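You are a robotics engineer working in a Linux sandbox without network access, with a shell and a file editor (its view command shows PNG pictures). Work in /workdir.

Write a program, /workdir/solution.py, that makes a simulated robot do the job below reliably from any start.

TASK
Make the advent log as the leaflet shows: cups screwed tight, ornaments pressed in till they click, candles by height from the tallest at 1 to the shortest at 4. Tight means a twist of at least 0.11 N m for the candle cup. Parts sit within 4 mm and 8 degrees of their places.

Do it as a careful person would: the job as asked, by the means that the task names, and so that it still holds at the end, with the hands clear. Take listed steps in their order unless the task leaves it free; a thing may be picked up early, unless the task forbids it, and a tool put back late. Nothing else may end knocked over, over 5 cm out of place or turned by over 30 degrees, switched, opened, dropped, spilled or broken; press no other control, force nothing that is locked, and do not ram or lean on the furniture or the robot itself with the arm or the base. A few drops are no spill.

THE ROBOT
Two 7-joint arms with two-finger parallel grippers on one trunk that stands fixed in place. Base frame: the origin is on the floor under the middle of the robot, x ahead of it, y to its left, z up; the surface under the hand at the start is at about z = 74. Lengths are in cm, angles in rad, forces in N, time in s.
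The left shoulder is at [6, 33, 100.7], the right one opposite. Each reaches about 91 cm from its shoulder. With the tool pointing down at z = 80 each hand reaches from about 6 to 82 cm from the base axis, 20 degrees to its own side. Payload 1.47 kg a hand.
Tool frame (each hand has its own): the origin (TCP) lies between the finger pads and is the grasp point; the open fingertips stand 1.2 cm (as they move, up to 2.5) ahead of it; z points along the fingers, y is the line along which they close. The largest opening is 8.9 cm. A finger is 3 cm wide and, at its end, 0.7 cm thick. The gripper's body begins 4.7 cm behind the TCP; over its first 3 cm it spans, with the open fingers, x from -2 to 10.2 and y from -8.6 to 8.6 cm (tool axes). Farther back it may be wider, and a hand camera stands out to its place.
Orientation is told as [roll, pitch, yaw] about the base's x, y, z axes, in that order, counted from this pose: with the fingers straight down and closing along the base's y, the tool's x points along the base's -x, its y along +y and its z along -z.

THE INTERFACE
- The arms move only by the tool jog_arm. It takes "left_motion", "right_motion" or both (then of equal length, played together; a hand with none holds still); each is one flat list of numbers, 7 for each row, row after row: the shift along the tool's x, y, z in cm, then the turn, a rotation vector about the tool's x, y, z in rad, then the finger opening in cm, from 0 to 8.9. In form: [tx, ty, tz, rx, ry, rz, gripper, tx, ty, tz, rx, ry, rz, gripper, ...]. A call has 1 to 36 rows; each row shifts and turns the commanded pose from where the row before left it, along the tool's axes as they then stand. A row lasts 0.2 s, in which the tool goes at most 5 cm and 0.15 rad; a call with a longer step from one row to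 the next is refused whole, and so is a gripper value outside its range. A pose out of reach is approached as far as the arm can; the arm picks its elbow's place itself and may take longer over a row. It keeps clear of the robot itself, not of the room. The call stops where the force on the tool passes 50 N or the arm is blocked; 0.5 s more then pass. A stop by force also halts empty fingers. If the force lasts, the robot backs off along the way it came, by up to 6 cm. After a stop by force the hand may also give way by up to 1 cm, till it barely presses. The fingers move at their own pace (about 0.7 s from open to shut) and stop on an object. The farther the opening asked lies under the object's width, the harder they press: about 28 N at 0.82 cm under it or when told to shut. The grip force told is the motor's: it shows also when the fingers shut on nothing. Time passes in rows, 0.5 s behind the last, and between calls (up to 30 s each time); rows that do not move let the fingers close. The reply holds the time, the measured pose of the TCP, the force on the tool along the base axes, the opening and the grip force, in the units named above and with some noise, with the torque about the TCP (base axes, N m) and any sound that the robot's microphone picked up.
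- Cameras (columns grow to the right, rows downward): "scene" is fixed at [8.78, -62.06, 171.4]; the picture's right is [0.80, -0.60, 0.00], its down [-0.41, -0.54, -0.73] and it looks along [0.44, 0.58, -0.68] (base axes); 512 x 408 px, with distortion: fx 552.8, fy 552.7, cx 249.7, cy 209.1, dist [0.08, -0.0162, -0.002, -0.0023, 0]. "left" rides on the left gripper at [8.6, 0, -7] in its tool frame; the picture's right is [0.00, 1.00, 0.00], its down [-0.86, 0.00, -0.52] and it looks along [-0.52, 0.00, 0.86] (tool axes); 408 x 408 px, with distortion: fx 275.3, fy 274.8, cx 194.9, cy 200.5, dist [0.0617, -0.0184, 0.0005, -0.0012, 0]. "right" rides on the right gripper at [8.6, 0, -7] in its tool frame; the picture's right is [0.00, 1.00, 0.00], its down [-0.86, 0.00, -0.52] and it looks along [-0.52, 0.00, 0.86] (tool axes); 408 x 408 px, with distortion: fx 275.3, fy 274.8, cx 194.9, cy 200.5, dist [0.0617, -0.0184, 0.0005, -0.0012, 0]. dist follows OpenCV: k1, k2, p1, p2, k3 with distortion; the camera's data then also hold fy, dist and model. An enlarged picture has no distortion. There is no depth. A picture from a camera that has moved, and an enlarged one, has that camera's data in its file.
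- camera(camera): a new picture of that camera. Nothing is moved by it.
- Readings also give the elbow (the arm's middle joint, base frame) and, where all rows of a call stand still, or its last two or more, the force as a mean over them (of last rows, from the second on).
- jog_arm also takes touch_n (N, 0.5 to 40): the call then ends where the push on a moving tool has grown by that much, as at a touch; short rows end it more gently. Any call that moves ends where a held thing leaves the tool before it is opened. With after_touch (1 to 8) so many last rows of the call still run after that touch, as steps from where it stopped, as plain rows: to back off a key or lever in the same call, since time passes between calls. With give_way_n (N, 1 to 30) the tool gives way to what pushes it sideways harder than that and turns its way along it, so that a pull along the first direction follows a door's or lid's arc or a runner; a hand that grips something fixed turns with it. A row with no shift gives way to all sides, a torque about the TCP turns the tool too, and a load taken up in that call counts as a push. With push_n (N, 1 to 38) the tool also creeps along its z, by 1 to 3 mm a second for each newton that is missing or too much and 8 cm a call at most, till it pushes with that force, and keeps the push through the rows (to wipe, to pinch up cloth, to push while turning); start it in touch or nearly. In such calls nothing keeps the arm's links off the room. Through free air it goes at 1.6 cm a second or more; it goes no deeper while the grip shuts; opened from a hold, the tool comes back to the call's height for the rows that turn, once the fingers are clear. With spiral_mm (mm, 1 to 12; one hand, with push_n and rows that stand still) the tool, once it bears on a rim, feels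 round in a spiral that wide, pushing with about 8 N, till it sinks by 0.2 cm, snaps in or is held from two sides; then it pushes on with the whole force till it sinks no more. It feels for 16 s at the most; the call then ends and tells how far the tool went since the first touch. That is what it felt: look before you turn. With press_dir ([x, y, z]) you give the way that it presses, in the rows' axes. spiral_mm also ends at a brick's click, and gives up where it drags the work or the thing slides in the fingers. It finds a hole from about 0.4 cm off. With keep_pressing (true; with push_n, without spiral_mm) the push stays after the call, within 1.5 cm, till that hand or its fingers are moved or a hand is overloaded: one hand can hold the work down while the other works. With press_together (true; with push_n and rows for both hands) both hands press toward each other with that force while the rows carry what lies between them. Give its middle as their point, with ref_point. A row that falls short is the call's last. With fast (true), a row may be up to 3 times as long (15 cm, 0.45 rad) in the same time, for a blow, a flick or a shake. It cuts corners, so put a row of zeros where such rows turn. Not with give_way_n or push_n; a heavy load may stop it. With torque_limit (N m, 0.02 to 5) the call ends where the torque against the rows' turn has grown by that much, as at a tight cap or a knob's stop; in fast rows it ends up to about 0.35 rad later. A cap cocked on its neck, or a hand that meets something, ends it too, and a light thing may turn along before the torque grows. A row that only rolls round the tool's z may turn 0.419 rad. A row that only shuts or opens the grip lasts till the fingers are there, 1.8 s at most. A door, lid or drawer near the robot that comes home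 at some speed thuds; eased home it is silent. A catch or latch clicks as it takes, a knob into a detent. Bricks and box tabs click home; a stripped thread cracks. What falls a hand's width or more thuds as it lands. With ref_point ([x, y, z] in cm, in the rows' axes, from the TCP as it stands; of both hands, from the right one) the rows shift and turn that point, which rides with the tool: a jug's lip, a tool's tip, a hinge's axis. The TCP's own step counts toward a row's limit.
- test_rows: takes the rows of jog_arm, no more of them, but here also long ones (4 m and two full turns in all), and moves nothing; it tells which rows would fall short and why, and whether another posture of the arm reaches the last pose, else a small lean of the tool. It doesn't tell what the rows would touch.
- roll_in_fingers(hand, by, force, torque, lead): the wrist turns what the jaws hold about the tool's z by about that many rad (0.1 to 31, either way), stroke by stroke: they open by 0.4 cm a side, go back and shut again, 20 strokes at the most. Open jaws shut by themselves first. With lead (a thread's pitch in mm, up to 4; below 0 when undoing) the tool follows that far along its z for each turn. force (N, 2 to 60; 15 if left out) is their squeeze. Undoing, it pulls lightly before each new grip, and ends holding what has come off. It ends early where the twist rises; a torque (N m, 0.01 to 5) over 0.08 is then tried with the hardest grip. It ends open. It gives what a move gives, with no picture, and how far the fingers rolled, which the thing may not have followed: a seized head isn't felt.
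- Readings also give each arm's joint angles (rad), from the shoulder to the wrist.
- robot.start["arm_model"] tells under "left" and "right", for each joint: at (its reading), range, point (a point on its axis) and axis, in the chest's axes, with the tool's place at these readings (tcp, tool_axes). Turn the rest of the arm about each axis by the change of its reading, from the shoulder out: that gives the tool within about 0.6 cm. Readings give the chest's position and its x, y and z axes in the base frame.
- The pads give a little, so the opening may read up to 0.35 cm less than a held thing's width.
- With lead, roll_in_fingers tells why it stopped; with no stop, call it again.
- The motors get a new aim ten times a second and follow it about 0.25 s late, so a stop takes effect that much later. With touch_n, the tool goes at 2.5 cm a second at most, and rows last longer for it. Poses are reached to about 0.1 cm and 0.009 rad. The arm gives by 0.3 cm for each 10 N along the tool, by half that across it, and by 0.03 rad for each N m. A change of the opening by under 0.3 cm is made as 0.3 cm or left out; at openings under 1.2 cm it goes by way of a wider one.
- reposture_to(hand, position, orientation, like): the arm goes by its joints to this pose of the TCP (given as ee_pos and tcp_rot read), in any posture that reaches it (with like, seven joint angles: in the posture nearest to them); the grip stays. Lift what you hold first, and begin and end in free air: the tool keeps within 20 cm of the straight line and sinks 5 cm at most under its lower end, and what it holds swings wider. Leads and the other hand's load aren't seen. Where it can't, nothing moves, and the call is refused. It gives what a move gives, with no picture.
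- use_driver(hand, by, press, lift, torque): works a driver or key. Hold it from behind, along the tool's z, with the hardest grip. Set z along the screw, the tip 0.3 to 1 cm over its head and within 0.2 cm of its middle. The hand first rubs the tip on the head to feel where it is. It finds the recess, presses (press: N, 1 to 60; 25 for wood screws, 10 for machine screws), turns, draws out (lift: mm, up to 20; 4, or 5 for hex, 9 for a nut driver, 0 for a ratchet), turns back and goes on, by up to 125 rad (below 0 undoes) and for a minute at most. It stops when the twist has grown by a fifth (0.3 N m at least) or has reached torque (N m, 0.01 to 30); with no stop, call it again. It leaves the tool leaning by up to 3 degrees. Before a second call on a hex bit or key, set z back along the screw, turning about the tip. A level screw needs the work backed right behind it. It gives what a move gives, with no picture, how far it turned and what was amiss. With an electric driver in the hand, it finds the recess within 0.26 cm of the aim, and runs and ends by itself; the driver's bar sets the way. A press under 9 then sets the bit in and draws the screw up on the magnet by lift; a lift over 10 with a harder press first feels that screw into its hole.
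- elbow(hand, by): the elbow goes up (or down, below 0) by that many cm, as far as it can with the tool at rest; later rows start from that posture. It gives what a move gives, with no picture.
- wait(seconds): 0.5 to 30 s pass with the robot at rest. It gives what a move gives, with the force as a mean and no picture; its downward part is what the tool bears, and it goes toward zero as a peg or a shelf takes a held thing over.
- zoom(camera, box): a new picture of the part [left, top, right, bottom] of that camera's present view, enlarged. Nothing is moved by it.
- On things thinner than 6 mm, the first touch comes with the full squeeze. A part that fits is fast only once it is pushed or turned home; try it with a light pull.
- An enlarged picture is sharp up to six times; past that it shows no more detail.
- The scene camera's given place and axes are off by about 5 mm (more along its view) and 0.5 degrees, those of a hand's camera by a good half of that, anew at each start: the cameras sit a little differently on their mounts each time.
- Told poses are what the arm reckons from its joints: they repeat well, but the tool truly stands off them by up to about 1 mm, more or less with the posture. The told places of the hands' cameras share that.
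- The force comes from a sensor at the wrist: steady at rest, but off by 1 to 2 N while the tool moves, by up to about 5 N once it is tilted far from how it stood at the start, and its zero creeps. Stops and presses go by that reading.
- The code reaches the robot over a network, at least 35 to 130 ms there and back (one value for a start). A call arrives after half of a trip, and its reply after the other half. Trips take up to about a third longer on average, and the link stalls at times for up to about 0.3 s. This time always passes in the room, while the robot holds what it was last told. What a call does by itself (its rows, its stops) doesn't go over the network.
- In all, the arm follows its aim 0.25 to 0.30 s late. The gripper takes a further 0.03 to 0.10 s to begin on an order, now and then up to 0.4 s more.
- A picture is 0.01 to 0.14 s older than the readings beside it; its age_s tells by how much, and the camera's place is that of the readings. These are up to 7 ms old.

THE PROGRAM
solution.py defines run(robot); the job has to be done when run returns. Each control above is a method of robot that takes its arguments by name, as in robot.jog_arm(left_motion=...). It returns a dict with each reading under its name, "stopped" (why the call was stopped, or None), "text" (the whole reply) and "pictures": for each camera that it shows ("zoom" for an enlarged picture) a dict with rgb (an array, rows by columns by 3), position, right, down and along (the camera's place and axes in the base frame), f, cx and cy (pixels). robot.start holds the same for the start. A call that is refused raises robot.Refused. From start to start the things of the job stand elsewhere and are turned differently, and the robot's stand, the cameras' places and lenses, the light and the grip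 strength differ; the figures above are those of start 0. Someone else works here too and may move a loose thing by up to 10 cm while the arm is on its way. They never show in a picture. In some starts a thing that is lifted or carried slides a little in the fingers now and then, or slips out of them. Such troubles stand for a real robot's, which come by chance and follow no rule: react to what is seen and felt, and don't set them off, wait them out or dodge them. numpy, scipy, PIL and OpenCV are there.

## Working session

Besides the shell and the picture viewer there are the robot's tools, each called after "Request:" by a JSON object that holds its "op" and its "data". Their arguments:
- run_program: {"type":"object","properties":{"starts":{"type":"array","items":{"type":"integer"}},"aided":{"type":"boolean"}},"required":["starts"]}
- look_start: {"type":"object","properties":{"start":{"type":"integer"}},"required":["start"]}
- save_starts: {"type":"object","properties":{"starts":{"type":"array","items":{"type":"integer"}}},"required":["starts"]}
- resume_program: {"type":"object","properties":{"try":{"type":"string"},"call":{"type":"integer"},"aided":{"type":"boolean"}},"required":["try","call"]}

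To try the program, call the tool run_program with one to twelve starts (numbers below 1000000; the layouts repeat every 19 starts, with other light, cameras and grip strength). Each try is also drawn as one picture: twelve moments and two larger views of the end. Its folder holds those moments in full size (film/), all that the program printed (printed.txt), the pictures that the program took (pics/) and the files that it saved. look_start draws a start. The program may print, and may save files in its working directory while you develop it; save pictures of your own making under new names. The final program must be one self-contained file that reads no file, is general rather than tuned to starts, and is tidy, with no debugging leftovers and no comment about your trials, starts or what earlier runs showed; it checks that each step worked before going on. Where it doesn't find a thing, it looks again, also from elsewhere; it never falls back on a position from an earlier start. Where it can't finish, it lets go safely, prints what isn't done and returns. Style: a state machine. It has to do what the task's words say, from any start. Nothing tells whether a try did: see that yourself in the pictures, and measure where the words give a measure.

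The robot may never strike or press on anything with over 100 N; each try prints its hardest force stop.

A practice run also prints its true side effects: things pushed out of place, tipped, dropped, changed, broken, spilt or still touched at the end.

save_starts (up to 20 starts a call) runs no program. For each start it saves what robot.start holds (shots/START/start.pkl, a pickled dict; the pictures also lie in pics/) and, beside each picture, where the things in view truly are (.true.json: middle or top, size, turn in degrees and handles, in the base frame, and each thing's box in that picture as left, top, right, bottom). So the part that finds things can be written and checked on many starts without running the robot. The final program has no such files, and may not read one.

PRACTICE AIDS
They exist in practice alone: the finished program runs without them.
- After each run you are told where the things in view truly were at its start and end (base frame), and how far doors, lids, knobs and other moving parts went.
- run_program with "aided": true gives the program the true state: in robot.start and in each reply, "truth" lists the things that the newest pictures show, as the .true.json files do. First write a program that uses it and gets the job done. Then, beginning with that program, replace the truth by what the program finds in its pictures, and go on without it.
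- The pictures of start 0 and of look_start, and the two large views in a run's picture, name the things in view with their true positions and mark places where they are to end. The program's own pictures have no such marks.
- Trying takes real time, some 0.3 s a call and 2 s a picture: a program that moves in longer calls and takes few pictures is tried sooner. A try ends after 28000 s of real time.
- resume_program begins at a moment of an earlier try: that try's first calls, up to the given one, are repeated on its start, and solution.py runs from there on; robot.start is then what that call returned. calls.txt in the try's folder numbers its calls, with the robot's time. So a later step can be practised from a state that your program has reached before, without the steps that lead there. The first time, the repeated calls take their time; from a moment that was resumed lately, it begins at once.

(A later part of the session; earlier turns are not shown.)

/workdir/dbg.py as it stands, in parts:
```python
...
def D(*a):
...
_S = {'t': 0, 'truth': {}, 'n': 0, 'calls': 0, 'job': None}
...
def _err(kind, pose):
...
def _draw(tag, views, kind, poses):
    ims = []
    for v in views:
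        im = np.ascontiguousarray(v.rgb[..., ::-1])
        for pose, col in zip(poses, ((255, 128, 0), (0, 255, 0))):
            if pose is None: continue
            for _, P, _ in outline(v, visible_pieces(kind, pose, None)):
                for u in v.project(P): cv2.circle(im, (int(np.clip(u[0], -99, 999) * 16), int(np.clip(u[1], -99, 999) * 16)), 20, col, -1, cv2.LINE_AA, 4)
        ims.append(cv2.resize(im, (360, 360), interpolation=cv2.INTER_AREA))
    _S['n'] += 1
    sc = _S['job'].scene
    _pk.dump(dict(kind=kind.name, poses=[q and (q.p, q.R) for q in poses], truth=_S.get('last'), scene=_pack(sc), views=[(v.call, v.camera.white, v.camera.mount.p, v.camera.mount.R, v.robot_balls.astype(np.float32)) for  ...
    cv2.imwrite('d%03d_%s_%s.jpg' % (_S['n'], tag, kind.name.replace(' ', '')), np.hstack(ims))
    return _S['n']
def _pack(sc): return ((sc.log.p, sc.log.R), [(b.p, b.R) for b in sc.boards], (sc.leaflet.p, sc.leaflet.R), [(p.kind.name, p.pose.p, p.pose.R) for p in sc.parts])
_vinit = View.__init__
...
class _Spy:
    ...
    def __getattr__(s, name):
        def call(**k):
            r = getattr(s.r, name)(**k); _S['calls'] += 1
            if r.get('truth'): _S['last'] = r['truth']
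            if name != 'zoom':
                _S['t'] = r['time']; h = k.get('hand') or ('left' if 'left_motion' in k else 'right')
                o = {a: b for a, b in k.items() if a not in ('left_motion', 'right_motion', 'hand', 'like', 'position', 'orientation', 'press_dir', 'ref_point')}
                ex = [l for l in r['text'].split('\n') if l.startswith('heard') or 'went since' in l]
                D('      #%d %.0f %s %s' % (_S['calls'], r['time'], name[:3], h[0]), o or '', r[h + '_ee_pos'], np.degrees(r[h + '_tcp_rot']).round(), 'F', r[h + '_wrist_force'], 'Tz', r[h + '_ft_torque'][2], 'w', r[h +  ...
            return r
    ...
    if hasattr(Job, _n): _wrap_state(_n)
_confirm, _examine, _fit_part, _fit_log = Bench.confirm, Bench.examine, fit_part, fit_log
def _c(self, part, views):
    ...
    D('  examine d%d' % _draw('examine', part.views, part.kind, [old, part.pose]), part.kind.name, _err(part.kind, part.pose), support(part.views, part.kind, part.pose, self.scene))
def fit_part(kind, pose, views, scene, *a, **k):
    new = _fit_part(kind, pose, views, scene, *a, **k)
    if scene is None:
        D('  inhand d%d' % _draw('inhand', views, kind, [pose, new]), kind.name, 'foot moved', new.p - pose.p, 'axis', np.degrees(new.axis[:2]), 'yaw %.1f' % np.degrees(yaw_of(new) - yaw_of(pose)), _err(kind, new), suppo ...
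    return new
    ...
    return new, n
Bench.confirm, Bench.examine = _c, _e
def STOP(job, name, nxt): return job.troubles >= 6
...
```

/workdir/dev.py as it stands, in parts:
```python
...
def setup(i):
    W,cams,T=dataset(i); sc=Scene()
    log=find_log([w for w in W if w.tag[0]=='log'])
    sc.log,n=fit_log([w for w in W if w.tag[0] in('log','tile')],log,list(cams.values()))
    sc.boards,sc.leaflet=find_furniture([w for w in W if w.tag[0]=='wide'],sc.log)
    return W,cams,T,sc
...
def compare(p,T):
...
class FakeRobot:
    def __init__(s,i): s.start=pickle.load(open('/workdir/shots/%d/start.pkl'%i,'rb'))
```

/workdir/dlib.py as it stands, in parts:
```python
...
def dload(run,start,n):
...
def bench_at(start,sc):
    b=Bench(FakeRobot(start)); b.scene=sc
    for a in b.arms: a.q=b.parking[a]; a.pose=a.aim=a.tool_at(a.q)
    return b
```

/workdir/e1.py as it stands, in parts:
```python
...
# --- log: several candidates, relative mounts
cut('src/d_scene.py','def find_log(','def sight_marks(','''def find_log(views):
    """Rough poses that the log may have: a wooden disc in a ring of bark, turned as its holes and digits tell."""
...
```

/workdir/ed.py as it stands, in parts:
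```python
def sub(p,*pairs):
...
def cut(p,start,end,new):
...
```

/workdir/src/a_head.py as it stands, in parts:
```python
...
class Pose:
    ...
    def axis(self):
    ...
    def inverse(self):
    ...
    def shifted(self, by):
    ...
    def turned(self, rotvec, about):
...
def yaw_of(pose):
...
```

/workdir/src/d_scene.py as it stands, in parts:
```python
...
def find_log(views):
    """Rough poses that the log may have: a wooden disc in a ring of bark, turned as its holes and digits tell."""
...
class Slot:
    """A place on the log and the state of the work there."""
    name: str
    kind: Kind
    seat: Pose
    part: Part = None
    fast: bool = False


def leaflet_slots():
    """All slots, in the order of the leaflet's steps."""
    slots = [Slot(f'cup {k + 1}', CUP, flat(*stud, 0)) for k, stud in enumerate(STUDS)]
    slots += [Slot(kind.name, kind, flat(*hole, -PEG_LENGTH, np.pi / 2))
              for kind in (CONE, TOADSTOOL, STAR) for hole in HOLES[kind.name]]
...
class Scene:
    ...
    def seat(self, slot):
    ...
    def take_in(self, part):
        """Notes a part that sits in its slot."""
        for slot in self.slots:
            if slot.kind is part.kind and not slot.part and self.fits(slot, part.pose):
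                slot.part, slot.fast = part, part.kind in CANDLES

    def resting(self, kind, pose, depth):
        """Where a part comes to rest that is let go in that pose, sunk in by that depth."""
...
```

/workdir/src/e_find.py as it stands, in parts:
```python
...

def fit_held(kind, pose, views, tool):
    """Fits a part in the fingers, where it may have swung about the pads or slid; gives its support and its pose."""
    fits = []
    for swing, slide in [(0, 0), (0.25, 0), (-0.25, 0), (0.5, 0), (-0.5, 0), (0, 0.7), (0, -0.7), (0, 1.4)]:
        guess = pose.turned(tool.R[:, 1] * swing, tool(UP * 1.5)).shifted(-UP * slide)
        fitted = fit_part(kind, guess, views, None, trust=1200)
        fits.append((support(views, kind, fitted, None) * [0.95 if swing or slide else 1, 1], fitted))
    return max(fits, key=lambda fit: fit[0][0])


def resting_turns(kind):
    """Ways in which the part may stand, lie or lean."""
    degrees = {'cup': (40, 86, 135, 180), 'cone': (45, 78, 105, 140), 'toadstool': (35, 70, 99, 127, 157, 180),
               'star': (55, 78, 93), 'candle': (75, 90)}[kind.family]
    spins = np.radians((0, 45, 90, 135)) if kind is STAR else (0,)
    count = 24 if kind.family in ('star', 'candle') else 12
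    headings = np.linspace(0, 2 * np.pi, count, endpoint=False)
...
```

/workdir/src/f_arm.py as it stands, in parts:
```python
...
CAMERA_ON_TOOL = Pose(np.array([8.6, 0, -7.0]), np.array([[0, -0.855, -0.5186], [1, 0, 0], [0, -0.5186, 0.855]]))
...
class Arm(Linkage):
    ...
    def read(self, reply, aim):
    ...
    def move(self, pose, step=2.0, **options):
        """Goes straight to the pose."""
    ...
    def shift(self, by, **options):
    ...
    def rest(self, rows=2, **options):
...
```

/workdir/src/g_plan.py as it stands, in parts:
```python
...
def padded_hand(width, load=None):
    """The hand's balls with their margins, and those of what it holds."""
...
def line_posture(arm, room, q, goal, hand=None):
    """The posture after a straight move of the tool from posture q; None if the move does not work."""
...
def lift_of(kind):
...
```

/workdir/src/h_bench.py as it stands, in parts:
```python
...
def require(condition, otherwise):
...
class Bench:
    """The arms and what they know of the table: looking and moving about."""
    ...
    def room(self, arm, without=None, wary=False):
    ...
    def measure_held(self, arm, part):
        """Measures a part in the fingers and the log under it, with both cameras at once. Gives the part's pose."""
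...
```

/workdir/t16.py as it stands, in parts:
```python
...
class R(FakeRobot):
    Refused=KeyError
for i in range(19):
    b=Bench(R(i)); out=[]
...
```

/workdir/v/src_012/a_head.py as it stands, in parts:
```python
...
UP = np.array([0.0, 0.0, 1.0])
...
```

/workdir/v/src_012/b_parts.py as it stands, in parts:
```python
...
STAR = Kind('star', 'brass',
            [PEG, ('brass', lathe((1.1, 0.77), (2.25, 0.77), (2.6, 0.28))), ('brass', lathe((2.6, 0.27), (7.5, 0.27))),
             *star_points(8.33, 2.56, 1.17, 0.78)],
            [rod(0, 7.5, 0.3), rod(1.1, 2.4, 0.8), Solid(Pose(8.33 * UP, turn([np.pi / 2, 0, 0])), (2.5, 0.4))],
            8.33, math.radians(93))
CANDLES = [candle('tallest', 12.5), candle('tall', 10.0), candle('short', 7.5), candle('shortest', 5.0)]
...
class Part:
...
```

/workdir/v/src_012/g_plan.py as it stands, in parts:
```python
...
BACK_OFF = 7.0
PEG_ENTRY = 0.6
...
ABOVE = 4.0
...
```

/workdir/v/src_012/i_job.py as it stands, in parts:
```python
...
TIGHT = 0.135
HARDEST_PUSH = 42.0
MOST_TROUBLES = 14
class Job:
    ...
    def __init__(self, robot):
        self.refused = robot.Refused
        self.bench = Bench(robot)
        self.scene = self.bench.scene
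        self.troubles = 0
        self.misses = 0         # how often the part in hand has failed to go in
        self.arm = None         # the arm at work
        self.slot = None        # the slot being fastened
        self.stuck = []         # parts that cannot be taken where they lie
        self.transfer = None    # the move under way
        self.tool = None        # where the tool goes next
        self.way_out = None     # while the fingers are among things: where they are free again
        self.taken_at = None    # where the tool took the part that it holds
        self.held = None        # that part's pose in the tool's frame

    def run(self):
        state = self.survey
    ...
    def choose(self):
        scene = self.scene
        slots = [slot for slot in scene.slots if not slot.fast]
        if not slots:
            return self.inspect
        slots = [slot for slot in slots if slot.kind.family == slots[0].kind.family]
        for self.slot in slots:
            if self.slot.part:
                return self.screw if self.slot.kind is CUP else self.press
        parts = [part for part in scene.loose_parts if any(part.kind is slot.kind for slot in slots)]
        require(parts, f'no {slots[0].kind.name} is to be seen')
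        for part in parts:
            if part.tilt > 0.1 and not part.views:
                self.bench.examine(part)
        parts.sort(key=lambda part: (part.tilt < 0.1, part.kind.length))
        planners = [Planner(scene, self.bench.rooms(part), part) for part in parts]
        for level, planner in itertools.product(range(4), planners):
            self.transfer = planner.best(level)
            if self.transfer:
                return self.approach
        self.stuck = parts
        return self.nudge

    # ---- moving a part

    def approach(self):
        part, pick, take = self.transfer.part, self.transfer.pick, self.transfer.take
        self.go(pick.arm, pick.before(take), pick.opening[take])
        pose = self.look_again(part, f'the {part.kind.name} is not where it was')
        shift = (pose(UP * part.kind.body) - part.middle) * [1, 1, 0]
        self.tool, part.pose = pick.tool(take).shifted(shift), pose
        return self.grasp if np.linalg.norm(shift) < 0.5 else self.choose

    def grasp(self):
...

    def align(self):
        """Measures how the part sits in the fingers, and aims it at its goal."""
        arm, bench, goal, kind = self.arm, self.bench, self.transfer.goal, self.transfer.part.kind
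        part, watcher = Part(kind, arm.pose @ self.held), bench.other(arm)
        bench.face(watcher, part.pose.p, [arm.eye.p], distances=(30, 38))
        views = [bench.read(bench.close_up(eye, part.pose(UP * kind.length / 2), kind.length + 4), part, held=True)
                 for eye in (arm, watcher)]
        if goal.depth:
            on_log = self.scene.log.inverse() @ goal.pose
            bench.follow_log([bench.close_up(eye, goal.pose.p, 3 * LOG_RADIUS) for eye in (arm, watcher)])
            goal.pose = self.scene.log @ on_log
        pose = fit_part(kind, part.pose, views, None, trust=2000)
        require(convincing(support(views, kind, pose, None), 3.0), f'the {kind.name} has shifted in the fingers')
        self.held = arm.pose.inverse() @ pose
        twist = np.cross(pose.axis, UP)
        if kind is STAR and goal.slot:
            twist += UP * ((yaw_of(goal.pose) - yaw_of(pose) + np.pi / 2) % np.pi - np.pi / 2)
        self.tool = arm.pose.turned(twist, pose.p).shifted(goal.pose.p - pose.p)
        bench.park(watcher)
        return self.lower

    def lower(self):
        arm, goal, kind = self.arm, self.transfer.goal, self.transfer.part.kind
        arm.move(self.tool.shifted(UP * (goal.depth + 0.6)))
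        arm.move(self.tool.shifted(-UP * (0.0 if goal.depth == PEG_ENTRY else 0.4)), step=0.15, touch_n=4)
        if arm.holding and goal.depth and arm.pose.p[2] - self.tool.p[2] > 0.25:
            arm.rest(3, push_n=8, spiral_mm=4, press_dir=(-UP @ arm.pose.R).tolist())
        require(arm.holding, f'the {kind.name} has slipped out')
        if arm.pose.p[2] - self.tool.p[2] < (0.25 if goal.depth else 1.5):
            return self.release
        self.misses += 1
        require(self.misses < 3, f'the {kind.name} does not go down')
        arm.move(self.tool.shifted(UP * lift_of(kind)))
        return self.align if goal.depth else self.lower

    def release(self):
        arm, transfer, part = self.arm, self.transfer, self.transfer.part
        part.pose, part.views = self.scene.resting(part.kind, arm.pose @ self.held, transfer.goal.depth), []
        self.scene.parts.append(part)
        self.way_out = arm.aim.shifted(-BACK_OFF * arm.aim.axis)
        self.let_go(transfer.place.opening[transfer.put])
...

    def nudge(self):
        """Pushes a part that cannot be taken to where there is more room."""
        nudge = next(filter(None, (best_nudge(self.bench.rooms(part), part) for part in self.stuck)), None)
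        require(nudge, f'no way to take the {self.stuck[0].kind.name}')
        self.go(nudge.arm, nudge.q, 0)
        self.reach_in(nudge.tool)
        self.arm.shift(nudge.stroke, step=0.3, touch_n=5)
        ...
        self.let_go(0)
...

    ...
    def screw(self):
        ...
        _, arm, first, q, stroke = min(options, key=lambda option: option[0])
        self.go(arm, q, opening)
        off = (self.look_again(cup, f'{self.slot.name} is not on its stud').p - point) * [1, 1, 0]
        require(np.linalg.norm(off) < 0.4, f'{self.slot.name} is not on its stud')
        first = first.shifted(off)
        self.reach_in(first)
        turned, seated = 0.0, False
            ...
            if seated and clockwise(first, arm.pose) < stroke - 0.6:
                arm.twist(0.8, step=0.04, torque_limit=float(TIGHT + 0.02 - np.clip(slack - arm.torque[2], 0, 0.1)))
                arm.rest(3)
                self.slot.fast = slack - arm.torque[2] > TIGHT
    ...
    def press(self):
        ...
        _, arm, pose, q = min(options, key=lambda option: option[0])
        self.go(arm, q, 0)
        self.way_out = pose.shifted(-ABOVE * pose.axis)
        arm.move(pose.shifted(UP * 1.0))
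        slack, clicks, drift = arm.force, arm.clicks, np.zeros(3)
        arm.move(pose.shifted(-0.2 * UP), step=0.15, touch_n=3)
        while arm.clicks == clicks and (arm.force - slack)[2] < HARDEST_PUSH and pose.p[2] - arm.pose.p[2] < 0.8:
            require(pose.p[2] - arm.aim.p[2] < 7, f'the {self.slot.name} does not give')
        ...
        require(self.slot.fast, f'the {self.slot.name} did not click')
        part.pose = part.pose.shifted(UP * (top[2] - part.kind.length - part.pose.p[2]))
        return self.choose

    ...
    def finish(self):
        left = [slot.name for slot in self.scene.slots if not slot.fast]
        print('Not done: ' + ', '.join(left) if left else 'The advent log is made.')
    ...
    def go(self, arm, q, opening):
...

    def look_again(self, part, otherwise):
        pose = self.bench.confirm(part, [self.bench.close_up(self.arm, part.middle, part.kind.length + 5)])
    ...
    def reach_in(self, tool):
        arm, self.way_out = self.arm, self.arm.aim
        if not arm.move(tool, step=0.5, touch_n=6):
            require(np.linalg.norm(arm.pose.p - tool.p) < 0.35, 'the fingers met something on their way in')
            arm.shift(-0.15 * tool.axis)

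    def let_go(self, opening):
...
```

```bash
cd /workdir; grep -h -B2 -A3 "TORQUE" runs/012_start4/dbg.txt | cut -c1-200 | head -40;  grep -h -B1 -A1 "TORQUE" runs/012_start10/dbg.txt | cut -c1-200 | head -30
```

```text
      #94 138 jog r  [58.66, 8.78, 82.34] [ 0. -0. 19.] F [0.0, 0.0, -0.1] Tz 0.0 w 3.95  
      #95 139 jog r  [58.68, 8.74, 82.36] [-0. -0. 19.] F [0.2, -1.3, 0.2] Tz -0.01 w 2.91  
      #96 141 jog r {'torque_limit': 0.06} [58.63, 8.82, 82.33] [ -0.   0. -83.] F [2.6, 1.2, -0.1] Tz -0.07 w 2.91 stopped in row 6 (right): TORQUE 
      #97 142 jog r {'torque_limit': 0.08499999999999999} [58.64, 8.82, 82.32] [ -0.   0. -85.] F [1.1, 0.0, 0.2] Tz -0.1 w 2.91 stopped in row 3 (right): TORQUE 
      #98 144 jog r  [58.64, 8.82, 82.32] [ -0.   0. -85.] F [0.5, -0.1, -0.1] Tz -0.1 w 2.91  
      #99 145 jog r  [58.64, 8.82, 82.32] [ -0.   0. -85.] F [0.1, -0.1, -0.1] Tz -0.01 w 4.0  
      #100 146 jog r  [58.61, 8.8, 82.34] [ 0.  0. 19.] F [-0.1, 0.1, 0.0] Tz -0.01 w 4.0  
      #101 147 jog r  [58.53, 8.74, 82.48] [ 0.  0. 19.] F [0.1, -0.1, -0.4] Tz -0.01 w 4.0  
      #102 148 jog r  [58.53, 8.71, 82.48] [-0.  0. 19.] F [-0.1, -1.1, 0.1] Tz 0.0 w 2.89  
      #103 151 jog r {'torque_limit': 0.155} [58.53, 8.72, 82.48] [-0.  0. 10.] F [-0.3, 0.0, -0.2] Tz -0.08 w 2.89 stopped in row 5 (right): TORQUE 
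      #104 152 jog r  [58.53, 8.72, 82.48] [-0.  0. 10.] F [-0.2, 0.1, 0.0] Tz -0.08 w 2.89  
      #105 153 jog r  [58.53, 8.72, 82.48] [-0.  0. 10.] F [-0.2, -0.2, -0.2] Tz 0.0 w 3.95  
      #106 154 jog r  [58.54, 8.72, 82.49] [-0.  0. 19.] F [-0.1, -0.3, -0.2] Tz -0.01 w 3.95  
      #107 155 jog r  [58.53, 8.73, 82.49] [-0.  0. 19.] F [-0.2, -0.3, -0.2] Tz -0.01 w 3.95  
      #108 156 jog r  [58.58, 8.72, 82.51] [-0.  0. 19.] F [-1.3, -0.6, 1.8] Tz -0.01 w 2.89  
      #109 157 jog r {'torque_limit': 0.155} [58.58, 8.72, 82.51] [-0. -0. 17.] F [0.3, 0.2, 0.2] Tz -0.16 w 2.83 stopped in row 3 (right): TORQUE 
      #110 158 jog r  [58.58, 8.72, 82.51] [-0. -0. 17.] F [0.2, -0.2, -0.2] Tz -0.17 w 2.83  
      #111 159 jog r  [58.58, 8.72, 82.5] [-0. -0. 17.] F [0.1, -0.2, -0.1] Tz -0.01 w 3.95  
      #112 160 jog r  [58.58, 8.72, 82.51] [-0. -0. 17.] F [0.0, -0.2, -0.2] Tz -0.01 w 3.95  
--
      #152 246 jog l  [67.91, 6.84, 82.37] [ -0.  -0. -43.] F [0.0, 0.3, -0.2] Tz 0.0 w 4.0  
      #153 248 jog l  [67.84, 6.72, 82.4] [ -0.  -0. -43.] F [-2.0, -1.2, 0.3] Tz -0.01 w 2.83  
      #154 250 jog l {'torque_limit': 0.06} [67.87, 6.73, 82.37] [  -0.   -0. -138.] F [-1.1, -0.8, 0.1] Tz -0.08 w 2.83 stopped in row 6 (left): TORQUE 
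      #155 251 jog l {'torque_limit': 0.075} [67.87, 6.73, 82.37] [  -0.   -0. -139.] F [-0.7, -0.4, -0.3] Tz -0.08 w 2.83 stopped in row 2 (left): TORQUE 
      #156 252 jog l  [67.87, 6.73, 82.37] [  -0.   -0. -139.] F [-0.6, -0.1, -0.4] Tz -0.08 w 2.83  
      #157 253 jog l  [67.87, 6.73, 82.37] [  -0.   -0. -139.] F [-0.5, 0.2, -0.3] Tz 0.0 w 4.03  
      #158 255 jog l  [67.86, 6.7, 82.38] [ -0.   0. -42.] F [-0.3, 0.1, -0.5] Tz 0.01 w 4.03  
      #159 255 jog l  [67.89, 6.7, 82.45] [ -0.   0. -42.] F [-0.2, 0.0, -0.2] Tz 0.01 w 4.03  
      #160 257 jog l  [67.88, 6.65, 82.46] [  0.   0. -42.] F [-1.7, -1.6, 0.3] Tz -0.03 w 2.89  
      #161 258 jog l {'torque_limit': 0.11499999999999999} [67.87, 6.65, 82.46] [  0.  -0. -45.] F [-0.4, -1.5, 0.1] Tz -0.09 w 2.89 stopped in row 3 (left): TORQUE 
      #162 259 jog l  [67.87, 6.65, 82.46] [  0.  -0. -45.] F [-0.1, -0.9, 0.1] Tz -0.08 w 2.89  
      #163 260 jog l  [67.87, 6.65, 82.46] [  0.  -0. -45.] F [-0.1, -0.1, 0.0] Tz 0.0 w 3.95  
      #164 261 jog l  [67.9, 6.66, 82.49] [  0.  -0. -43.] F [-0.2, 0.0, -0.3] Tz 0.0 w 3.95  
      #165 262 jog l  [67.88, 6.81, 82.46] [  0.  -0. -43.] F [-0.4, 0.3, -0.2] Tz 0.0 w 3.95  
      #166 263 jog l  [67.82, 6.74, 82.47] [  0.  -0. -43.] F [-2.2, -0.8, 0.1] Tz -0.01 w 2.91  
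      #167 264 jog l {'torque_limit': 0.145} [67.82, 6.75, 82.47] [  0.  -0. -46.] F [-1.0, -0.7, -0.1] Tz -0.14 w 2.91 stopped in row 3 (left): TORQUE 
      #168 265 jog l  [67.82, 6.74, 82.47] [  0.  -0. -46.] F [-0.6, -0.3, -0.2] Tz -0.13 w 2.91  
      #169 266 jog l  [67.82, 6.74, 82.47] [  0.  -0. -46.] F [-0.2, 0.2, -0.4] Tz 0.0 w 4.0  
      #170 267 jog l  [67.82, 6.74, 82.47] [  0.  -0. -42.] F [-0.2, 0.4, -0.3] Tz 0.02 w 4.0  
      #171 268 jog l  [67.82, 6.74, 82.47] [  0.  -0. -43.] F [-0.2, 0.3, -0.4] Tz 0.02 w 4.0  
      #139 173 jog l  [68.15, 9.51, 82.36] [  0.  -0. -40.] F [-0.5, -0.4, 0.4] Tz -0.01 w 2.85  
      #140 175 jog l {'torque_limit': 0.06} [68.12, 9.54, 82.32] [  -0.   -0. -144.] F [0.7, -0.2, 0.3] Tz -0.11 w 2.85 stopped in row 6 (left): TORQUE 
      #141 176 jog l {'torque_limit': 0.05499999999999999} [68.12, 9.54, 82.32] [  -0.   -0. -145.] F [0.3, -0.1, 0.3] Tz -0.12 w 2.85 stopped in row 2 (left): TORQUE 
      #142 177 jog l  [68.12, 9.54, 82.32] [  -0.   -0. -145.] F [0.2, 0.1, 0.2] Tz -0.12 w 2.85  
--
      #146 182 jog l  [68.14, 9.53, 82.47] [  0.   0. -40.] F [-1.0, -0.9, 0.3] Tz 0.01 w 2.91  
      #147 184 jog l {'torque_limit': 0.155} [68.14, 9.52, 82.47] [  0.   0. -45.] F [-0.1, 0.1, 0.4] Tz -0.16 w 2.91 stopped in row 3 (left): TORQUE 
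      #148 185 jog l  [68.14, 9.52, 82.47] [  0.   0. -44.] F [-0.1, 0.3, 0.3] Tz -0.17 w 2.91  
--
      #193 284 jog r  [58.51, 9.35, 82.37] [ 0. -0. 19.] F [0.0, 1.3, -0.5] Tz 0.01 w 2.91  
      #194 287 jog r {'torque_limit': 0.06} [58.5, 9.31, 82.32] [  0.  -0. -78.] F [0.3, 1.4, -0.6] Tz -0.09 w 2.85 stopped in row 6 (right): TORQUE 
      #195 288 jog r {'torque_limit': 0.05500000000000001} [58.5, 9.31, 82.32] [  0.  -0. -78.] F [0.2, 0.7, -0.3] Tz -0.16 w 2.85 stopped in row 2 (right): TORQUE 
      #196 289 jog r  [58.49, 9.31, 82.32] [  0.  -0. -78.] F [0.2, 0.5, -0.6] Tz -0.14 w 2.85  
--
      #250 390 jog r  [58.87, -0.24, 82.35] [ 0. -0. 12.] F [0.2, 1.6, -0.4] Tz 0.02 w 2.91  
      #251 391 jog r {'torque_limit': 0.06} [58.89, -0.18, 82.3] [  0.   0. -91.] F [-0.6, 2.1, -0.4] Tz -0.1 w 2.91 stopped in row 5 (right): TORQUE 
      #252 392 jog r {'torque_limit': 0.05499999999999999} [58.89, -0.18, 82.3] [  0.   0. -92.] F [-0.4, 0.9, -0.5] Tz -0.06 w 2.91 stopped in row 2 (right): TORQUE 
      #253 394 jog r  [58.89, -0.18, 82.3] [  0.   0. -92.] F [-0.1, 0.5, -0.6] Tz -0.05 w 2.91  
--
      #257 398 jog r  [58.87, -0.22, 82.5] [ 0. -0. 12.] F [0.2, 0.8, -0.7] Tz 0.0 w 2.85  
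      #258 400 jog r {'torque_limit': 0.145} [58.87, -0.22, 82.5] [ 0. -0.  8.] F [0.4, 0.3, -0.6] Tz -0.09 w 2.85 stopped in row 3 (right): TORQUE 
      #259 401 jog r  [58.87, -0.22, 82.5] [ 0. -0.  8.] F [0.4, 0.2, -0.6] Tz -0.09 w 2.85  
--
      #263 405 jog r  [58.86, -0.22, 82.51] [ 0. -0. 13.] F [0.1, 0.1, -0.6] Tz 0.01 w 2.88  
      #264 406 jog r {'torque_limit': 0.155} [58.85, -0.22, 82.5] [ 0. -0.  7.] F [0.4, 0.5, -0.8] Tz -0.15 w 2.85 stopped in row 3 (right): TORQUE 
      #265 407 jog r  [58.85, -0.22, 82.5] [ 0. -0.  7.] F [0.4, 0.4, -0.7] Tz -0.14 w 2.85  
--
      #315 490 jog l  [68.33, 0.24, 82.52] [  0.   0. -47.] F [-1.8, -0.7, 0.6] Tz 0.01 w 2.88  
      #316 494 jog l {'torque_limit': 0.06} [68.31, 0.24, 82.45] [ -0.   0. 120.] F [-0.9, -0.6, 0.2] Tz 0.02 w 2.88 stopped in row 10 (left): TORQUE 
      #317 498 jog l {'torque_limit': 0.155} [68.31, 0.24, 82.43] [-0.  0. 75.] F [-0.3, -0.3, -0.1] Tz 0.04 w 2.88  
```

```bash
cd /workdir; cat > e2.py <<'EOF'
from ed import *
sub('src/i_job.py','HARDEST_PUSH = 42.0','HARDEST_PUSH = 38.0',
'''        slots = [slot for slot in scene.slots if not slot.fast]
        if not slots:''','''        slots = [slot for slot in scene.slots if not slot.done]
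        if not slots:''',
'''        left = [slot.name for slot in self.scene.slots if not slot.fast]''','''        left = [slot.name for slot in self.scene.slots if not slot.done]''',
'''        return self.grasp if np.linalg.norm(shift) < 0.5 else self.choose
''','''        return self.grasp if np.linalg.norm(shift) < 0.5 else self.choose
''')
cut('src/i_job.py','    def align(self):','    def nudge(self):','''    def align(self):
        """Measures how the part sits in the fingers, and aims it at its goal."""
        arm, goal, kind = self.arm, self.transfer.goal, self.transfer.part.kind
        on_log = self.scene.log.inverse() @ goal.pose
        pose = self.bench.measure_held(arm, Part(kind, arm.pose @ self.held))
        self.held, goal.pose = arm.pose.inverse() @ pose, self.scene.log @ on_log if goal.depth else goal.pose
        twist = np.cross(pose.axis, UP)
        if kind is STAR and goal.slot:
            twist += UP * ((yaw_of(goal.pose) - yaw_of(pose) + np.pi / 2) % np.pi - np.pi / 2)
        self.tool = arm.pose.turned(twist, pose.p).shifted(goal.pose.p - pose.p)
        require(line_posture(arm, self.bench.room(arm), arm.q, self.tool, padded_hand(arm.width)) is not None,
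                f'the {kind.name} sits too badly in the fingers')
        return self.lower

    def lower(self):
        """Sets the part down. Where it meets the rim of its hole, stud or cup, the hand feels round for the way in."""
        arm, goal, kind, clicks = self.arm, self.transfer.goal, self.transfer.part.kind, self.arm.clicks
        arm.move(self.tool.shifted(UP * (goal.depth + 0.6)), step=1.0)
        arm.move(self.tool.shifted(-UP * (0.0 if goal.depth == PEG_ENTRY else 0.4)), step=0.15, touch_n=4)
        down = arm.pose.p[2] - self.tool.p[2] < (0.25 if goal.depth else 1.5)
        if arm.holding and goal.depth and not down:
            went_in = not arm.rest(3, push_n=5, spiral_mm=3.5, press_dir=(-UP @ arm.pose.R).tolist())
            down = went_in and arm.pose.p[2] - self.tool.p[2] < 0.25
        if goal.slot:
            goal.slot.fast = arm.clicks > clicks
        require(arm.holding, f'the {kind.name} has slipped out')
        if down:
            return self.release
        self.misses += 1
        require(self.misses < 4, f'the {kind.name} does not go down')
        arm.shift(UP * lift_of(kind), step=1.0)
        return self.align if goal.depth else self.lower

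    def release(self):
        arm, transfer, part = self.arm, self.transfer, self.transfer.part
        part.pose, part.views = self.scene.resting(part.kind, arm.pose @ self.held, transfer.goal.depth), []
        self.scene.parts.append(part)
        self.way_out = arm.aim.shifted(-BACK_OFF * arm.aim.axis)
        self.let_go(transfer.place.opening[transfer.put])
        if part.tilt < 0.1:
            part.pose = self.look_again(part, f'the {part.kind.name} did not stay where it was put')
            self.scene.take_in(part)
        self.transfer = None
        return self.choose

''')
sub('src/i_job.py','''        self.go(arm, q, opening)
        off = (self.look_again(cup, f'{self.slot.name} is not on its stud').p - point) * [1, 1, 0]
        require(np.linalg.norm(off) < 0.4, f'{self.slot.name} is not on its stud')
        first = first.shifted(off)
''','''        first = first.shifted(self.come_over(arm, q, opening))
''','''                arm.twist(0.8, step=0.04, torque_limit=float(TIGHT + 0.02 - np.clip(slack - arm.torque[2], 0, 0.1)))
''','''                missing = TIGHT + 0.02 - np.clip(slack - arm.torque[2], 0, 0.1)
                seated = not arm.twist(0.6, step=0.04, torque_limit=float(missing))
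''','''        self.go(arm, q, 0)
        self.way_out = pose.shifted(-ABOVE * pose.axis)
''','''        self.come_over(arm, q, 0)
        self.way_out = pose.shifted(-ABOVE * pose.axis)
''')
cut('src/i_job.py','        while arm.clicks == clicks and','        part.pose = part.pose.shifted(UP * (top','''        for _ in range(18):
            off, push = pose.p - arm.pose.p, (arm.force - slack)[2]
            if arm.clicks > clicks or push > HARDEST_PUSH or np.linalg.norm(off) > 0.8:
                break
            drift += 0.4 * off * [1, 1, 0]
            if not arm.shift(drift + 0.6 * off * [1, 1, 0] - 0.25 * UP):
                break
        self.slot.full_pushes += push > 0.8 * HARDEST_PUSH and abs(off[2]) < 0.2
        self.slot.fast = arm.clicks > clicks or self.slot.full_pushes > 1
        arm.move(pose.shifted(UP * 0.3), step=0.5)
        self.let_go(0)
        require(self.slot.fast, f'the {self.slot.name} did not click')
''')
sub('src/i_job.py','''        self.held = None
        return self.survey
''','''        if self.transfer:
            self.bench.shunned += [self.transfer.pick.tool(self.transfer.take),
                                   self.transfer.place.tool(self.transfer.put)]
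        self.held = self.transfer = None
        return self.survey
''','''    def look_again(self''','''    def come_over(self, arm, q, opening):
        """Goes to the part that is to be fastened; gives how far off its seat it is seen."""
        otherwise = f'the {self.slot.name} is not in its place'
        self.go(arm, q, opening)
        off = (self.look_again(self.slot.part, otherwise).p - self.scene.seat(self.slot).p) * [1, 1, 0]
        require(np.linalg.norm(off) < 0.45, otherwise)
        return off

    def look_again(self''','''        if not arm.move(tool, step=0.5, touch_n=6):
            require(np.linalg.norm(arm.pose.p - tool.p) < 0.35, 'the fingers met something on their way in')
            arm.shift(-0.15 * tool.axis)
''','''        untouched = arm.move(tool, step=0.5, touch_n=6)
        require(np.linalg.norm(arm.pose.p - tool.p) < 0.35, 'the fingers did not get to their place')
        if not untouched:
            arm.shift(-0.15 * tool.axis)
''')
sub('src/d_scene.py','''    fast: bool = False
''','''    fast: bool = False
    full_pushes: int = 0

    @property
    def done(self):
        return self.part and (self.fast or self.kind in CANDLES)
''','''                slot.part, slot.fast = part, part.kind in CANDLES
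''','''                slot.part = part
''')
sub('dlib.py','a.q=b.parking[a]','a.q=a.home')
sub('dev.py','''    log=find_log([w for w in W if w.tag[0]=='log'])
    sc.log,n=fit_log([w for w in W if w.tag[0] in('log','tile')],log,list(cams.values()))''','''    log=find_log([w for w in W if w.tag[0]=='log'])[0]
    sc.log,n=fit_log([w for w in W if w.tag[0] in('log','tile')],log,0.3)''','''    def __init__(s,i)''','''    Refused=KeyError
    def __init__(s,i)''')
sub('dbg.py','''views=[(v.call, v.camera.white, v.camera.mount.p, v.camera.mount.R, v.robot_balls.astype(np.float32)) for v in views])''','''views=[_pv(v) for v in views], tools=[(a.pose.p, a.pose.R) for a in _S['job'].bench.arms])''',
'''def _pack(sc)''','''def _pv(v): return (v.call, v.camera.white, v.camera.mount.p, v.camera.mount.R, v.robot_balls.astype(np.float32), dict(position=v.told.p, right=v.told.R[:, 0], down=v.told.R[:, 1], along=v.told.R[:, 2], f=v.f, cx=v.centre[0], cy=v.centre[1], rgb=cv2.imencode('.png', v.rgb)[1]))
def _pack(sc)''',
"""'w', r[h + '_width'], (r['stopped']""","""'w', r[h + '_width'], ('q', np.array(r[h + '_joint angles'])) if name[:3] == 'rep' else '', (r['stopped']""",
'''            r = getattr(s.r, name)(**k); _S['calls'] += 1
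''','''            try: r = getattr(s.r, name)(**k); _S['calls'] += 1
            except s.Refused as e:
                D('  REFUSED', name, k.get('hand'), np.array(k.get('like', [])), str(e)[:150]); raise
''',
'_confirm, _examine, _fit_part, _fit_log = Bench.confirm, Bench.examine, fit_part, fit_log','_confirm, _examine, _fit_held, _fit_log, _find_parts = Bench.confirm, Bench.examine, fit_held, fit_log, find_parts')
cut('dbg.py','def fit_part(kind','Bench.confirm, Bench.examine = _c','''def fit_held(kind, pose, views, tool):
    seen, new = _fit_held(kind, pose, views, tool)
    D('  inhand d%d' % _draw('inhand', views, kind, [pose, new]), kind.name, 'foot moved', new.p - pose.p, 'axis', np.degrees(new.axis[:2]), 'yaw %.1f' % np.degrees(yaw_of(new) - yaw_of(pose)), _err(kind, new), seen)
    return seen, new
def fit_log(views, log, **k):
    new, n = _fit_log(views, log, **k)
    D('  log n', n, 'moved', new.p - log.p, '%.2f' % np.degrees(yaw_of(new) - yaw_of(log)))
    return new, n
_look = Bench.look_round
def _l(self, *a):
    w, q = _look(self, *a); _S['wholes'] = w; return w, q
Bench.look_round = _l
def find_parts(views, scene, wanted, known=()):
    _pk.dump(dict(scene=_pack(scene), views=[_pv(v) for v in views], wholes=[_pv(v) for v in _S['wholes']], wanted=[k.name for k in wanted]), open('survey_%04d.pkl' % _S['t'], 'wb'))
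    return _find_parts(views, scene, wanted, known)
''')
EOF
python3 e2.py; cat > x2.py <<'EOF'
def STOP(job, name, nxt): return name == 'survey' or job.troubles >= 2
EOF
./build.sh dev x2.py; cat > t24.py <<'EOF'
from dlib import *
for st,n in ((0,10),(0,22),(0,25),(4,22),(4,25),(10,29),(10,32),(10,33)):
    r=dload(12,st,n)
    if not r: print(st,n,'none'); continue
    k,poses,V,sc,T=r; b=bench_at(st,sc); part=Part(k,poses[0])
    for v in V: b.read(v,part,held=True)
    tool=V[0].told@CAMERA_ON_TOOL.inverse(); t0=time.time()
    seen,pose=fit_held(k,poses[0],V,tool); d,a,t=compare(Part(k,pose),T)
    print(st,n,k.name,seen,'err',d,'tilt err %.1f'%a,t['tilt'],'old',compare(Part(k,poses[1]),T)[:2],'%.2f'%(time.time()-t0))
EOF
python3 t24.py
```

```text
2169 solution.py
0 10 cup [ 5.937 12.797] err [-0.009 -0.    -0.026] tilt err -0.2 1 old (array([0.04 , 0.026, 0.015]), np.float64(-0.7194018576394183)) 0.06
0 22 cone [ 8.34  10.185] err [ 0.042 -0.006  0.043] tilt err 1.2 0 old (array([ 0.105, -0.191, -0.029]), np.float64(0.44375118961616666)) 0.05
0 25 cone [ 8.954 11.493] err [-0.049 -0.119 -0.004] tilt err 0.4 0 old (array([-0.1  , -0.063, -0.028]), np.float64(0.8664971491802114)) 0.05
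4 22 cone [10.97  12.993] err [0.129 0.089 0.083] tilt err -0.6 1 old (array([0.16 , 0.033, 0.053]), np.float64(-0.23056494680378226)) 0.05
4 25 cone [4.005 5.153] err [ 0.094  0.199 -0.01 ] tilt err 14.9 0 old (array([-0.21 ,  0.016, -0.396]), np.float64(0.3730209497020938)) 0.05
10 29 cone [14.663 15.756] err [0.003 0.082 0.043] tilt err -0.5 3 old (array([0.048, 0.072, 0.087]), np.float64(-1.0465875606258113)) 0.05
10 32 cone [4.714 5.573] err [ 0.004  0.034 -0.054] tilt err -1.7 3 old (array([0.255, 0.092, 0.457]), np.float64(-2.649510324022126)) 0.05
10 33 cone [ 7.357 10.421] err [ 0.273 -0.054 -0.061] tilt err -12.6 21 old (array([-0.188, -0.006,  0.183]), np.float64(-19.895795091567017)) 0.05
```

```bash
cd /workdir; cat t16.py | head -30; python3 t13.py 0 1 2 3 4 5 6 7 8 > v/t13a.txt 2>&1 & python3 t13.py 9 10 11 12 13 14 15 16 17 18 > v/t13b.txt 2>&1; wait; cat v/t13a.txt v/t13b.txt | cut -c1-150 | grep -v "SLOT.*lean \(22\|32\|14\|7\|0\) "
```

```text
from dev import *
# first moves offline
class R(FakeRobot):
    Refused=KeyError
for i in range(19):
    b=Bench(R(i)); out=[]
    def tp(arm,q): arm.q=q; arm.aim=arm.pose=arm.tool_at(q); out.append(arm.hand[0]); return True
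    Arm.take_posture=tp
    try:
      for s in range(3):
        x,y=SURVEY_AIMS[s]
        for arm in b.arms:
            b.free(arm)
            for look in SURVEY_LOOKS: b.travel(arm,b.posture_for(arm,(x,y*arm.side,TABLE),look),wary=True); out.append('.')
        for arm in b.arms[::-1]:
            b.free(arm)
            for look in LOG_LOOKS: b.travel(arm,b.posture_for(arm,scene_of(i).log.p,look),wary=True); out.append('.')
    except Trouble as e: print(e)
    print(i,''.join(out))
for a in b.arms:
    print(b.parking[a],a.tool_at(b.parking[a]).p)
    for look in SURVEY_LOOKS: q=b.posture_for(a,(63,25*a.side,TABLE),look); print(q,a.tool_at(q).p)
    for look in LOG_LOOKS: q=b.posture_for(a,(63,0,78.5),look); print(q,a.tool_at(q).p)
layout 0 [66.118  6.504]
   21.0 s
layout 1 [59.832 -6.976]
   cup [ 71. -24.  76.] 83 right -> lie [ 38. -17.] lean 92 w 2.9 cost 4.0 = 3.5 0.0 0.3
   cone [ 53. -20.  75.] 107 right -> lie [ 37. -16.] lean 103 w 2.88 cost 3.5 = 3.1 0.1 0.3
   cone [ 40. -16.  75.] 105 right -> SLOT [52. -7.] lean 83 w 2.88 cost 7.9 = 3.6 0.5 3.5
   19.5 s
layout 2 [62.356  8.912]
   cup [ 75. -25.  75.] 84 right -> lie [ 38. -11.] lean 92 w 2.9 cost 3.9 = 3.5 0.0 0.2
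   toadstool [ 46. -22.  76.] 101 right -> SLOT [62.  1.] lean 45 w 3.28 cost 6.0 = 3.5 1.5 0.8
   22.2 s
layout 3 [59.027 -5.796]
   cup [57. 30. 75.] 87 left -> up [40. 20.] lean 55 w 2.9 cost 5.6 = 3.4 0.4 1.6
   cone [ 52. -43.  75.] 108 right -> SLOT [67. -6.] lean 45 w 2.88 cost 7.7 = 3.1 2.7 1.7
   toadstool [ 44. -25.  75.] 156 right -> lie [ 38. -18.] lean 130 w 3.28 cost 5.5 = 3.8 0.7 0.8
   toadstool [ 38. -21.  76.] 99 right -> SLOT [59.  2.] lean 45 w 3.28 cost 6.3 = 3.5 1.9 0.7
   28.8 s
layout 4 [62.336  3.142]
   cup [ 80. -29.  76.] 80 right -> lie [40. -7.] lean 92 w 2.9 cost 4.0 = 3.5 0.3 0.0
   cone [ 46. -20.  75.] 107 right -> SLOT [61. -4.] lean 45 w 2.88 cost 8.4 = 3.1 3.4 1.7
   toadstool [ 56. -34.  75.] 127 right -> lie [ 46. -22.] lean 115 w 3.28 cost 4.1 = 3.8 0.1 0.1
   toadstool [ 43. -19.  76.] 99 right -> SLOT [70.  1.] lean 45 w 3.28 cost 7.0 = 2.8 3.2 0.8
   20.5 s
layout 5 [60.098 -0.744]
   cup [ 74. -21.  75.] 86 right -> lie [ 38. -11.] lean 92 w 2.9 cost 6.1 = 4.2 1.6 0.2
   cone [ 47. -21.  75.] 88 right -> SLOT [52. -0.] lean 83 w 2.88 cost 6.9 = 3.2 0.9 2.7
   cone [ 75. -34.  75.] 109 right -> lie [ 38. -18.] lean 103 w 2.88 cost 3.7 = 3.1 0.2 0.4
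   cone [ 40. -20.  75.] 105 right -> hole [59. -8.] lean 55 w 2.88 cost 8.6 = 3.3 2.5 2.4
   30.3 s
layout 6 [63.996 -7.113]
   cone [ 83. -43.  75.] 108 right -> lie [ 44. -17.] lean 115 w 2.88 cost 5.7 = 3.8 1.8 0.0
   cone [ 44. -20.  75.] 105 right -> SLOT [63.  1.] lean 75 w 2.88 cost 7.8 = 3.5 1.2 3.1
   NONE cone [ 78. -30.  75.] 110 [('left', []), ('right', [])]
   18.0 s
layout 7 [52.834  8.224]
   cup [57. 45. 76.] 75 left -> lie [39. 25.] lean 75 w 2.9 cost 3.3 = 3.2 0.0 0.0
   cone [ 78. -22.  75.] 108 right -> lie [ 42. -26.] lean 115 w 2.88 cost 4.9 = 3.8 1.0 0.0
   cone [ 40. -24.  75.] 105 right -> SLOT [45. 10.] lean 69 w 2.88 cost 8.4 = 3.3 2.1 2.7
   28.2 s
layout 8 [59.506  2.622]
   cup [ 79. -19.  75.] 84 right -> lie [ 40. -23.] lean 103 w 2.9 cost 5.3 = 3.8 1.2 0.1
   toadstool [ 52. -19.  75.] 127 right -> lie [ 44. -18.] lean 115 w 3.28 cost 4.1 = 3.8 0.1 0.1
   toadstool [ 44. -21.  76.] 99 right -> SLOT [60. 10.] lean 45 w 3.28 cost 7.2 = 2.8 3.0 1.2
   20.7 s
layout 9 [65.253  4.997]
   cone [67. -8. 76.] 77 right -> SLOT [57.  5.] lean 75 w 2.88 cost 6.3 = 2.7 0.0 3.2
   cone [ 83. -23.  75.] 107 right -> lie [ 44. -17.] lean 115 w 2.88 cost 6.6 = 3.8 2.5 0.0
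   cone [ 44. -20.  75.] 105 right -> SLOT [73.  5.] lean 45 w 2.88 cost 8.7 = 3.1 3.3 1.9
   toadstool [ 54. -10.  76.] 99 right -> SLOT [65. -3.] lean 63 w 3.28 cost 8.3 = 3.9 2.0 2.2
   16.4 s
layout 10 [63.5    4.738]
   cup [ 78. -22.  75.] 86 right -> lie [ 43. -21.] lean 103 w 2.9 cost 4.2 = 3.5 0.2 0.3
   cone [ 59. -10.  75.] 108 right -> SLOT [63. 13.] lean 83 w 2.88 cost 10.7 = 3.6 0.6 6.2
   NONE star [70. -5. 76.] 77 [('left', []), ('right', [69.0, 75.0, 83.0, 92.0, 103.0])]
   19.6 s
layout 11 [59.379  5.104]
   cup [ 74. -28.  76.] 83 right -> lie [ 37. -20.] lean 83 w 2.9 cost 3.8 = 3.3 0.2 0.3
   cup [ 38. -20.  75.] 86 right -> up [ 38. -20.] lean 63 w 2.9 cost 6.2 = 3.2 0.6 2.1
   star [70. -8. 75.] 92 right -> SLOT [59.  5.] lean 92 w 4.87 cost 12.9 = 6.3 1.0 5.3
   26.8 s
layout 12 [62.959 -1.615]
   cone [ 64. -38.  75.] 109 right -> SLOT [55. -2.] lean 55 w 2.88 cost 10.4 = 3.3 4.4 2.5
   NONE star [ 69. -15.  76.] 79 [('left', []), ('right', [92.0, 103.0])]
   24.3 s
layout 13 [64.842  3.843]
   cup [63. 40. 75.] 86 left -> lie [43. 19.] lean 75 w 2.9 cost 3.3 = 3.2 0.0 0.0
   star [ 86. -24.  75.] 93 right -> lie [ 48. -24.] lean 103 w 1.55 cost 8.8 = 6.5 1.2 0.9
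   star [ 42. -18.  75.] 93 right -> SLOT [65.  4.] lean 75 w 4.87 cost 11.5 = 6.4 1.9 2.9
   20.9 s
layout 14 [61.515  8.51 ]
   cup [ 75. -21.  76.] 82 right -> lie [ 37. -19.] lean 83 w 2.9 cost 4.8 = 3.6 0.9 0.2
   NONE cone [49. -8. 75.] 88 [('left', []), ('right', [])]
   toadstool [ 49. -25.  76.] 100 right -> SLOT [62.  1.] lean 45 w 3.28 cost 7.6 = 3.1 3.5 0.8
   17.7 s
layout 15 [61.292 -1.32 ]
   cup [ 74. -32.  75.] 84 right -> lie [ 37. -20.] lean 83 w 2.9 cost 4.0 = 3.3 0.4 0.3
   cup [ 38. -20.  75.] 86 right -> up [ 38. -20.] lean 69 w 2.9 cost 6.8 = 3.3 0.7 2.5
   cone [ 62. -37.  75.] 109 right -> SLOT [54. -0.] lean 75 w 2.88 cost 9.4 = 3.8 3.3 2.2
   star [ 74. -19.  75.] 93 right -> lie [ 38. -25.] lean 92 w 0.55 cost 10.0 = 5.9 2.5 1.7
   star [ 38. -17.  75.] 93 right -> SLOT [61. -1.] lean 75 w 4.87 cost 11.1 = 6.4 1.5 2.9
   30.4 s
layout 16 [59.858 -6.966]
   cup [54. 11. 76.] 83 left -> up [40. 22.] lean 63 w 2.9 cost 7.5 = 3.6 1.4 2.3
   cone [ 47. -30.  75.] 108 right -> SLOT [52. -7.] lean 63 w 2.88 cost 9.1 = 3.2 3.3 2.3
   star [ 49. -21.  75.] 92 left -> SLOT [60. -7.] lean 83 w 4.87 cost 12.4 = 6.1 2.3 3.5
   25.9 s
layout 17 [68.69  3.31]
   cup [ 80. -16.  75.] 90 right -> lie [ 40. -23.] lean 75 w 2.9 cost 7.3 = 3.9 3.1 0.1
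   cone [ 51. -13.  75.] 87 right -> SLOT [61.  3.] lean 55 w 2.88 cost 6.4 = 3.0 1.5 1.7
   toadstool [ 52. -18.  75.] 157 right -> lie [ 44. -18.] lean 130 w 3.28 cost 5.5 = 3.8 0.8 0.8
   toadstool [ 44. -21.  76.] 99 right -> SLOT [69. -4.] lean 45 w 3.28 cost 6.1 = 3.5 1.6 0.9
   toadstool [ 62. -31.  76.] 102 right -> lie [ 46. -22.] lean 115 w 3.28 cost 5.5 = 3.8 1.4 0.1
   toadstool [ 43. -19.  76.] 99 left -> SLOT [68. 11.] lean 45 w 3.28 cost 7.5 = 3.5 3.0 0.9
   15.9 s
layout 18 [57.08   0.294]
   cup [ 69. -39.  75.] 83 right -> up [ 40. -20.] lean 45 w 2.9 cost 4.6 = 2.8 0.9 0.7
   cone [ 72. -10.  75.] 107 right -> lie [ 38. -22.] lean 103 w 2.88 cost 3.6 = 3.1 0.0 0.3
   cone [ 40. -20.  75.] 105 right -> SLOT [49.  0.] lean 83 w 2.88 cost 7.6 = 3.6 0.5 3.2
   NONE toadstool [ 74. -25.  75.] 176 [('left', []), ('right', [130.0, 160.0, 180.0])]
   25.6 s
```

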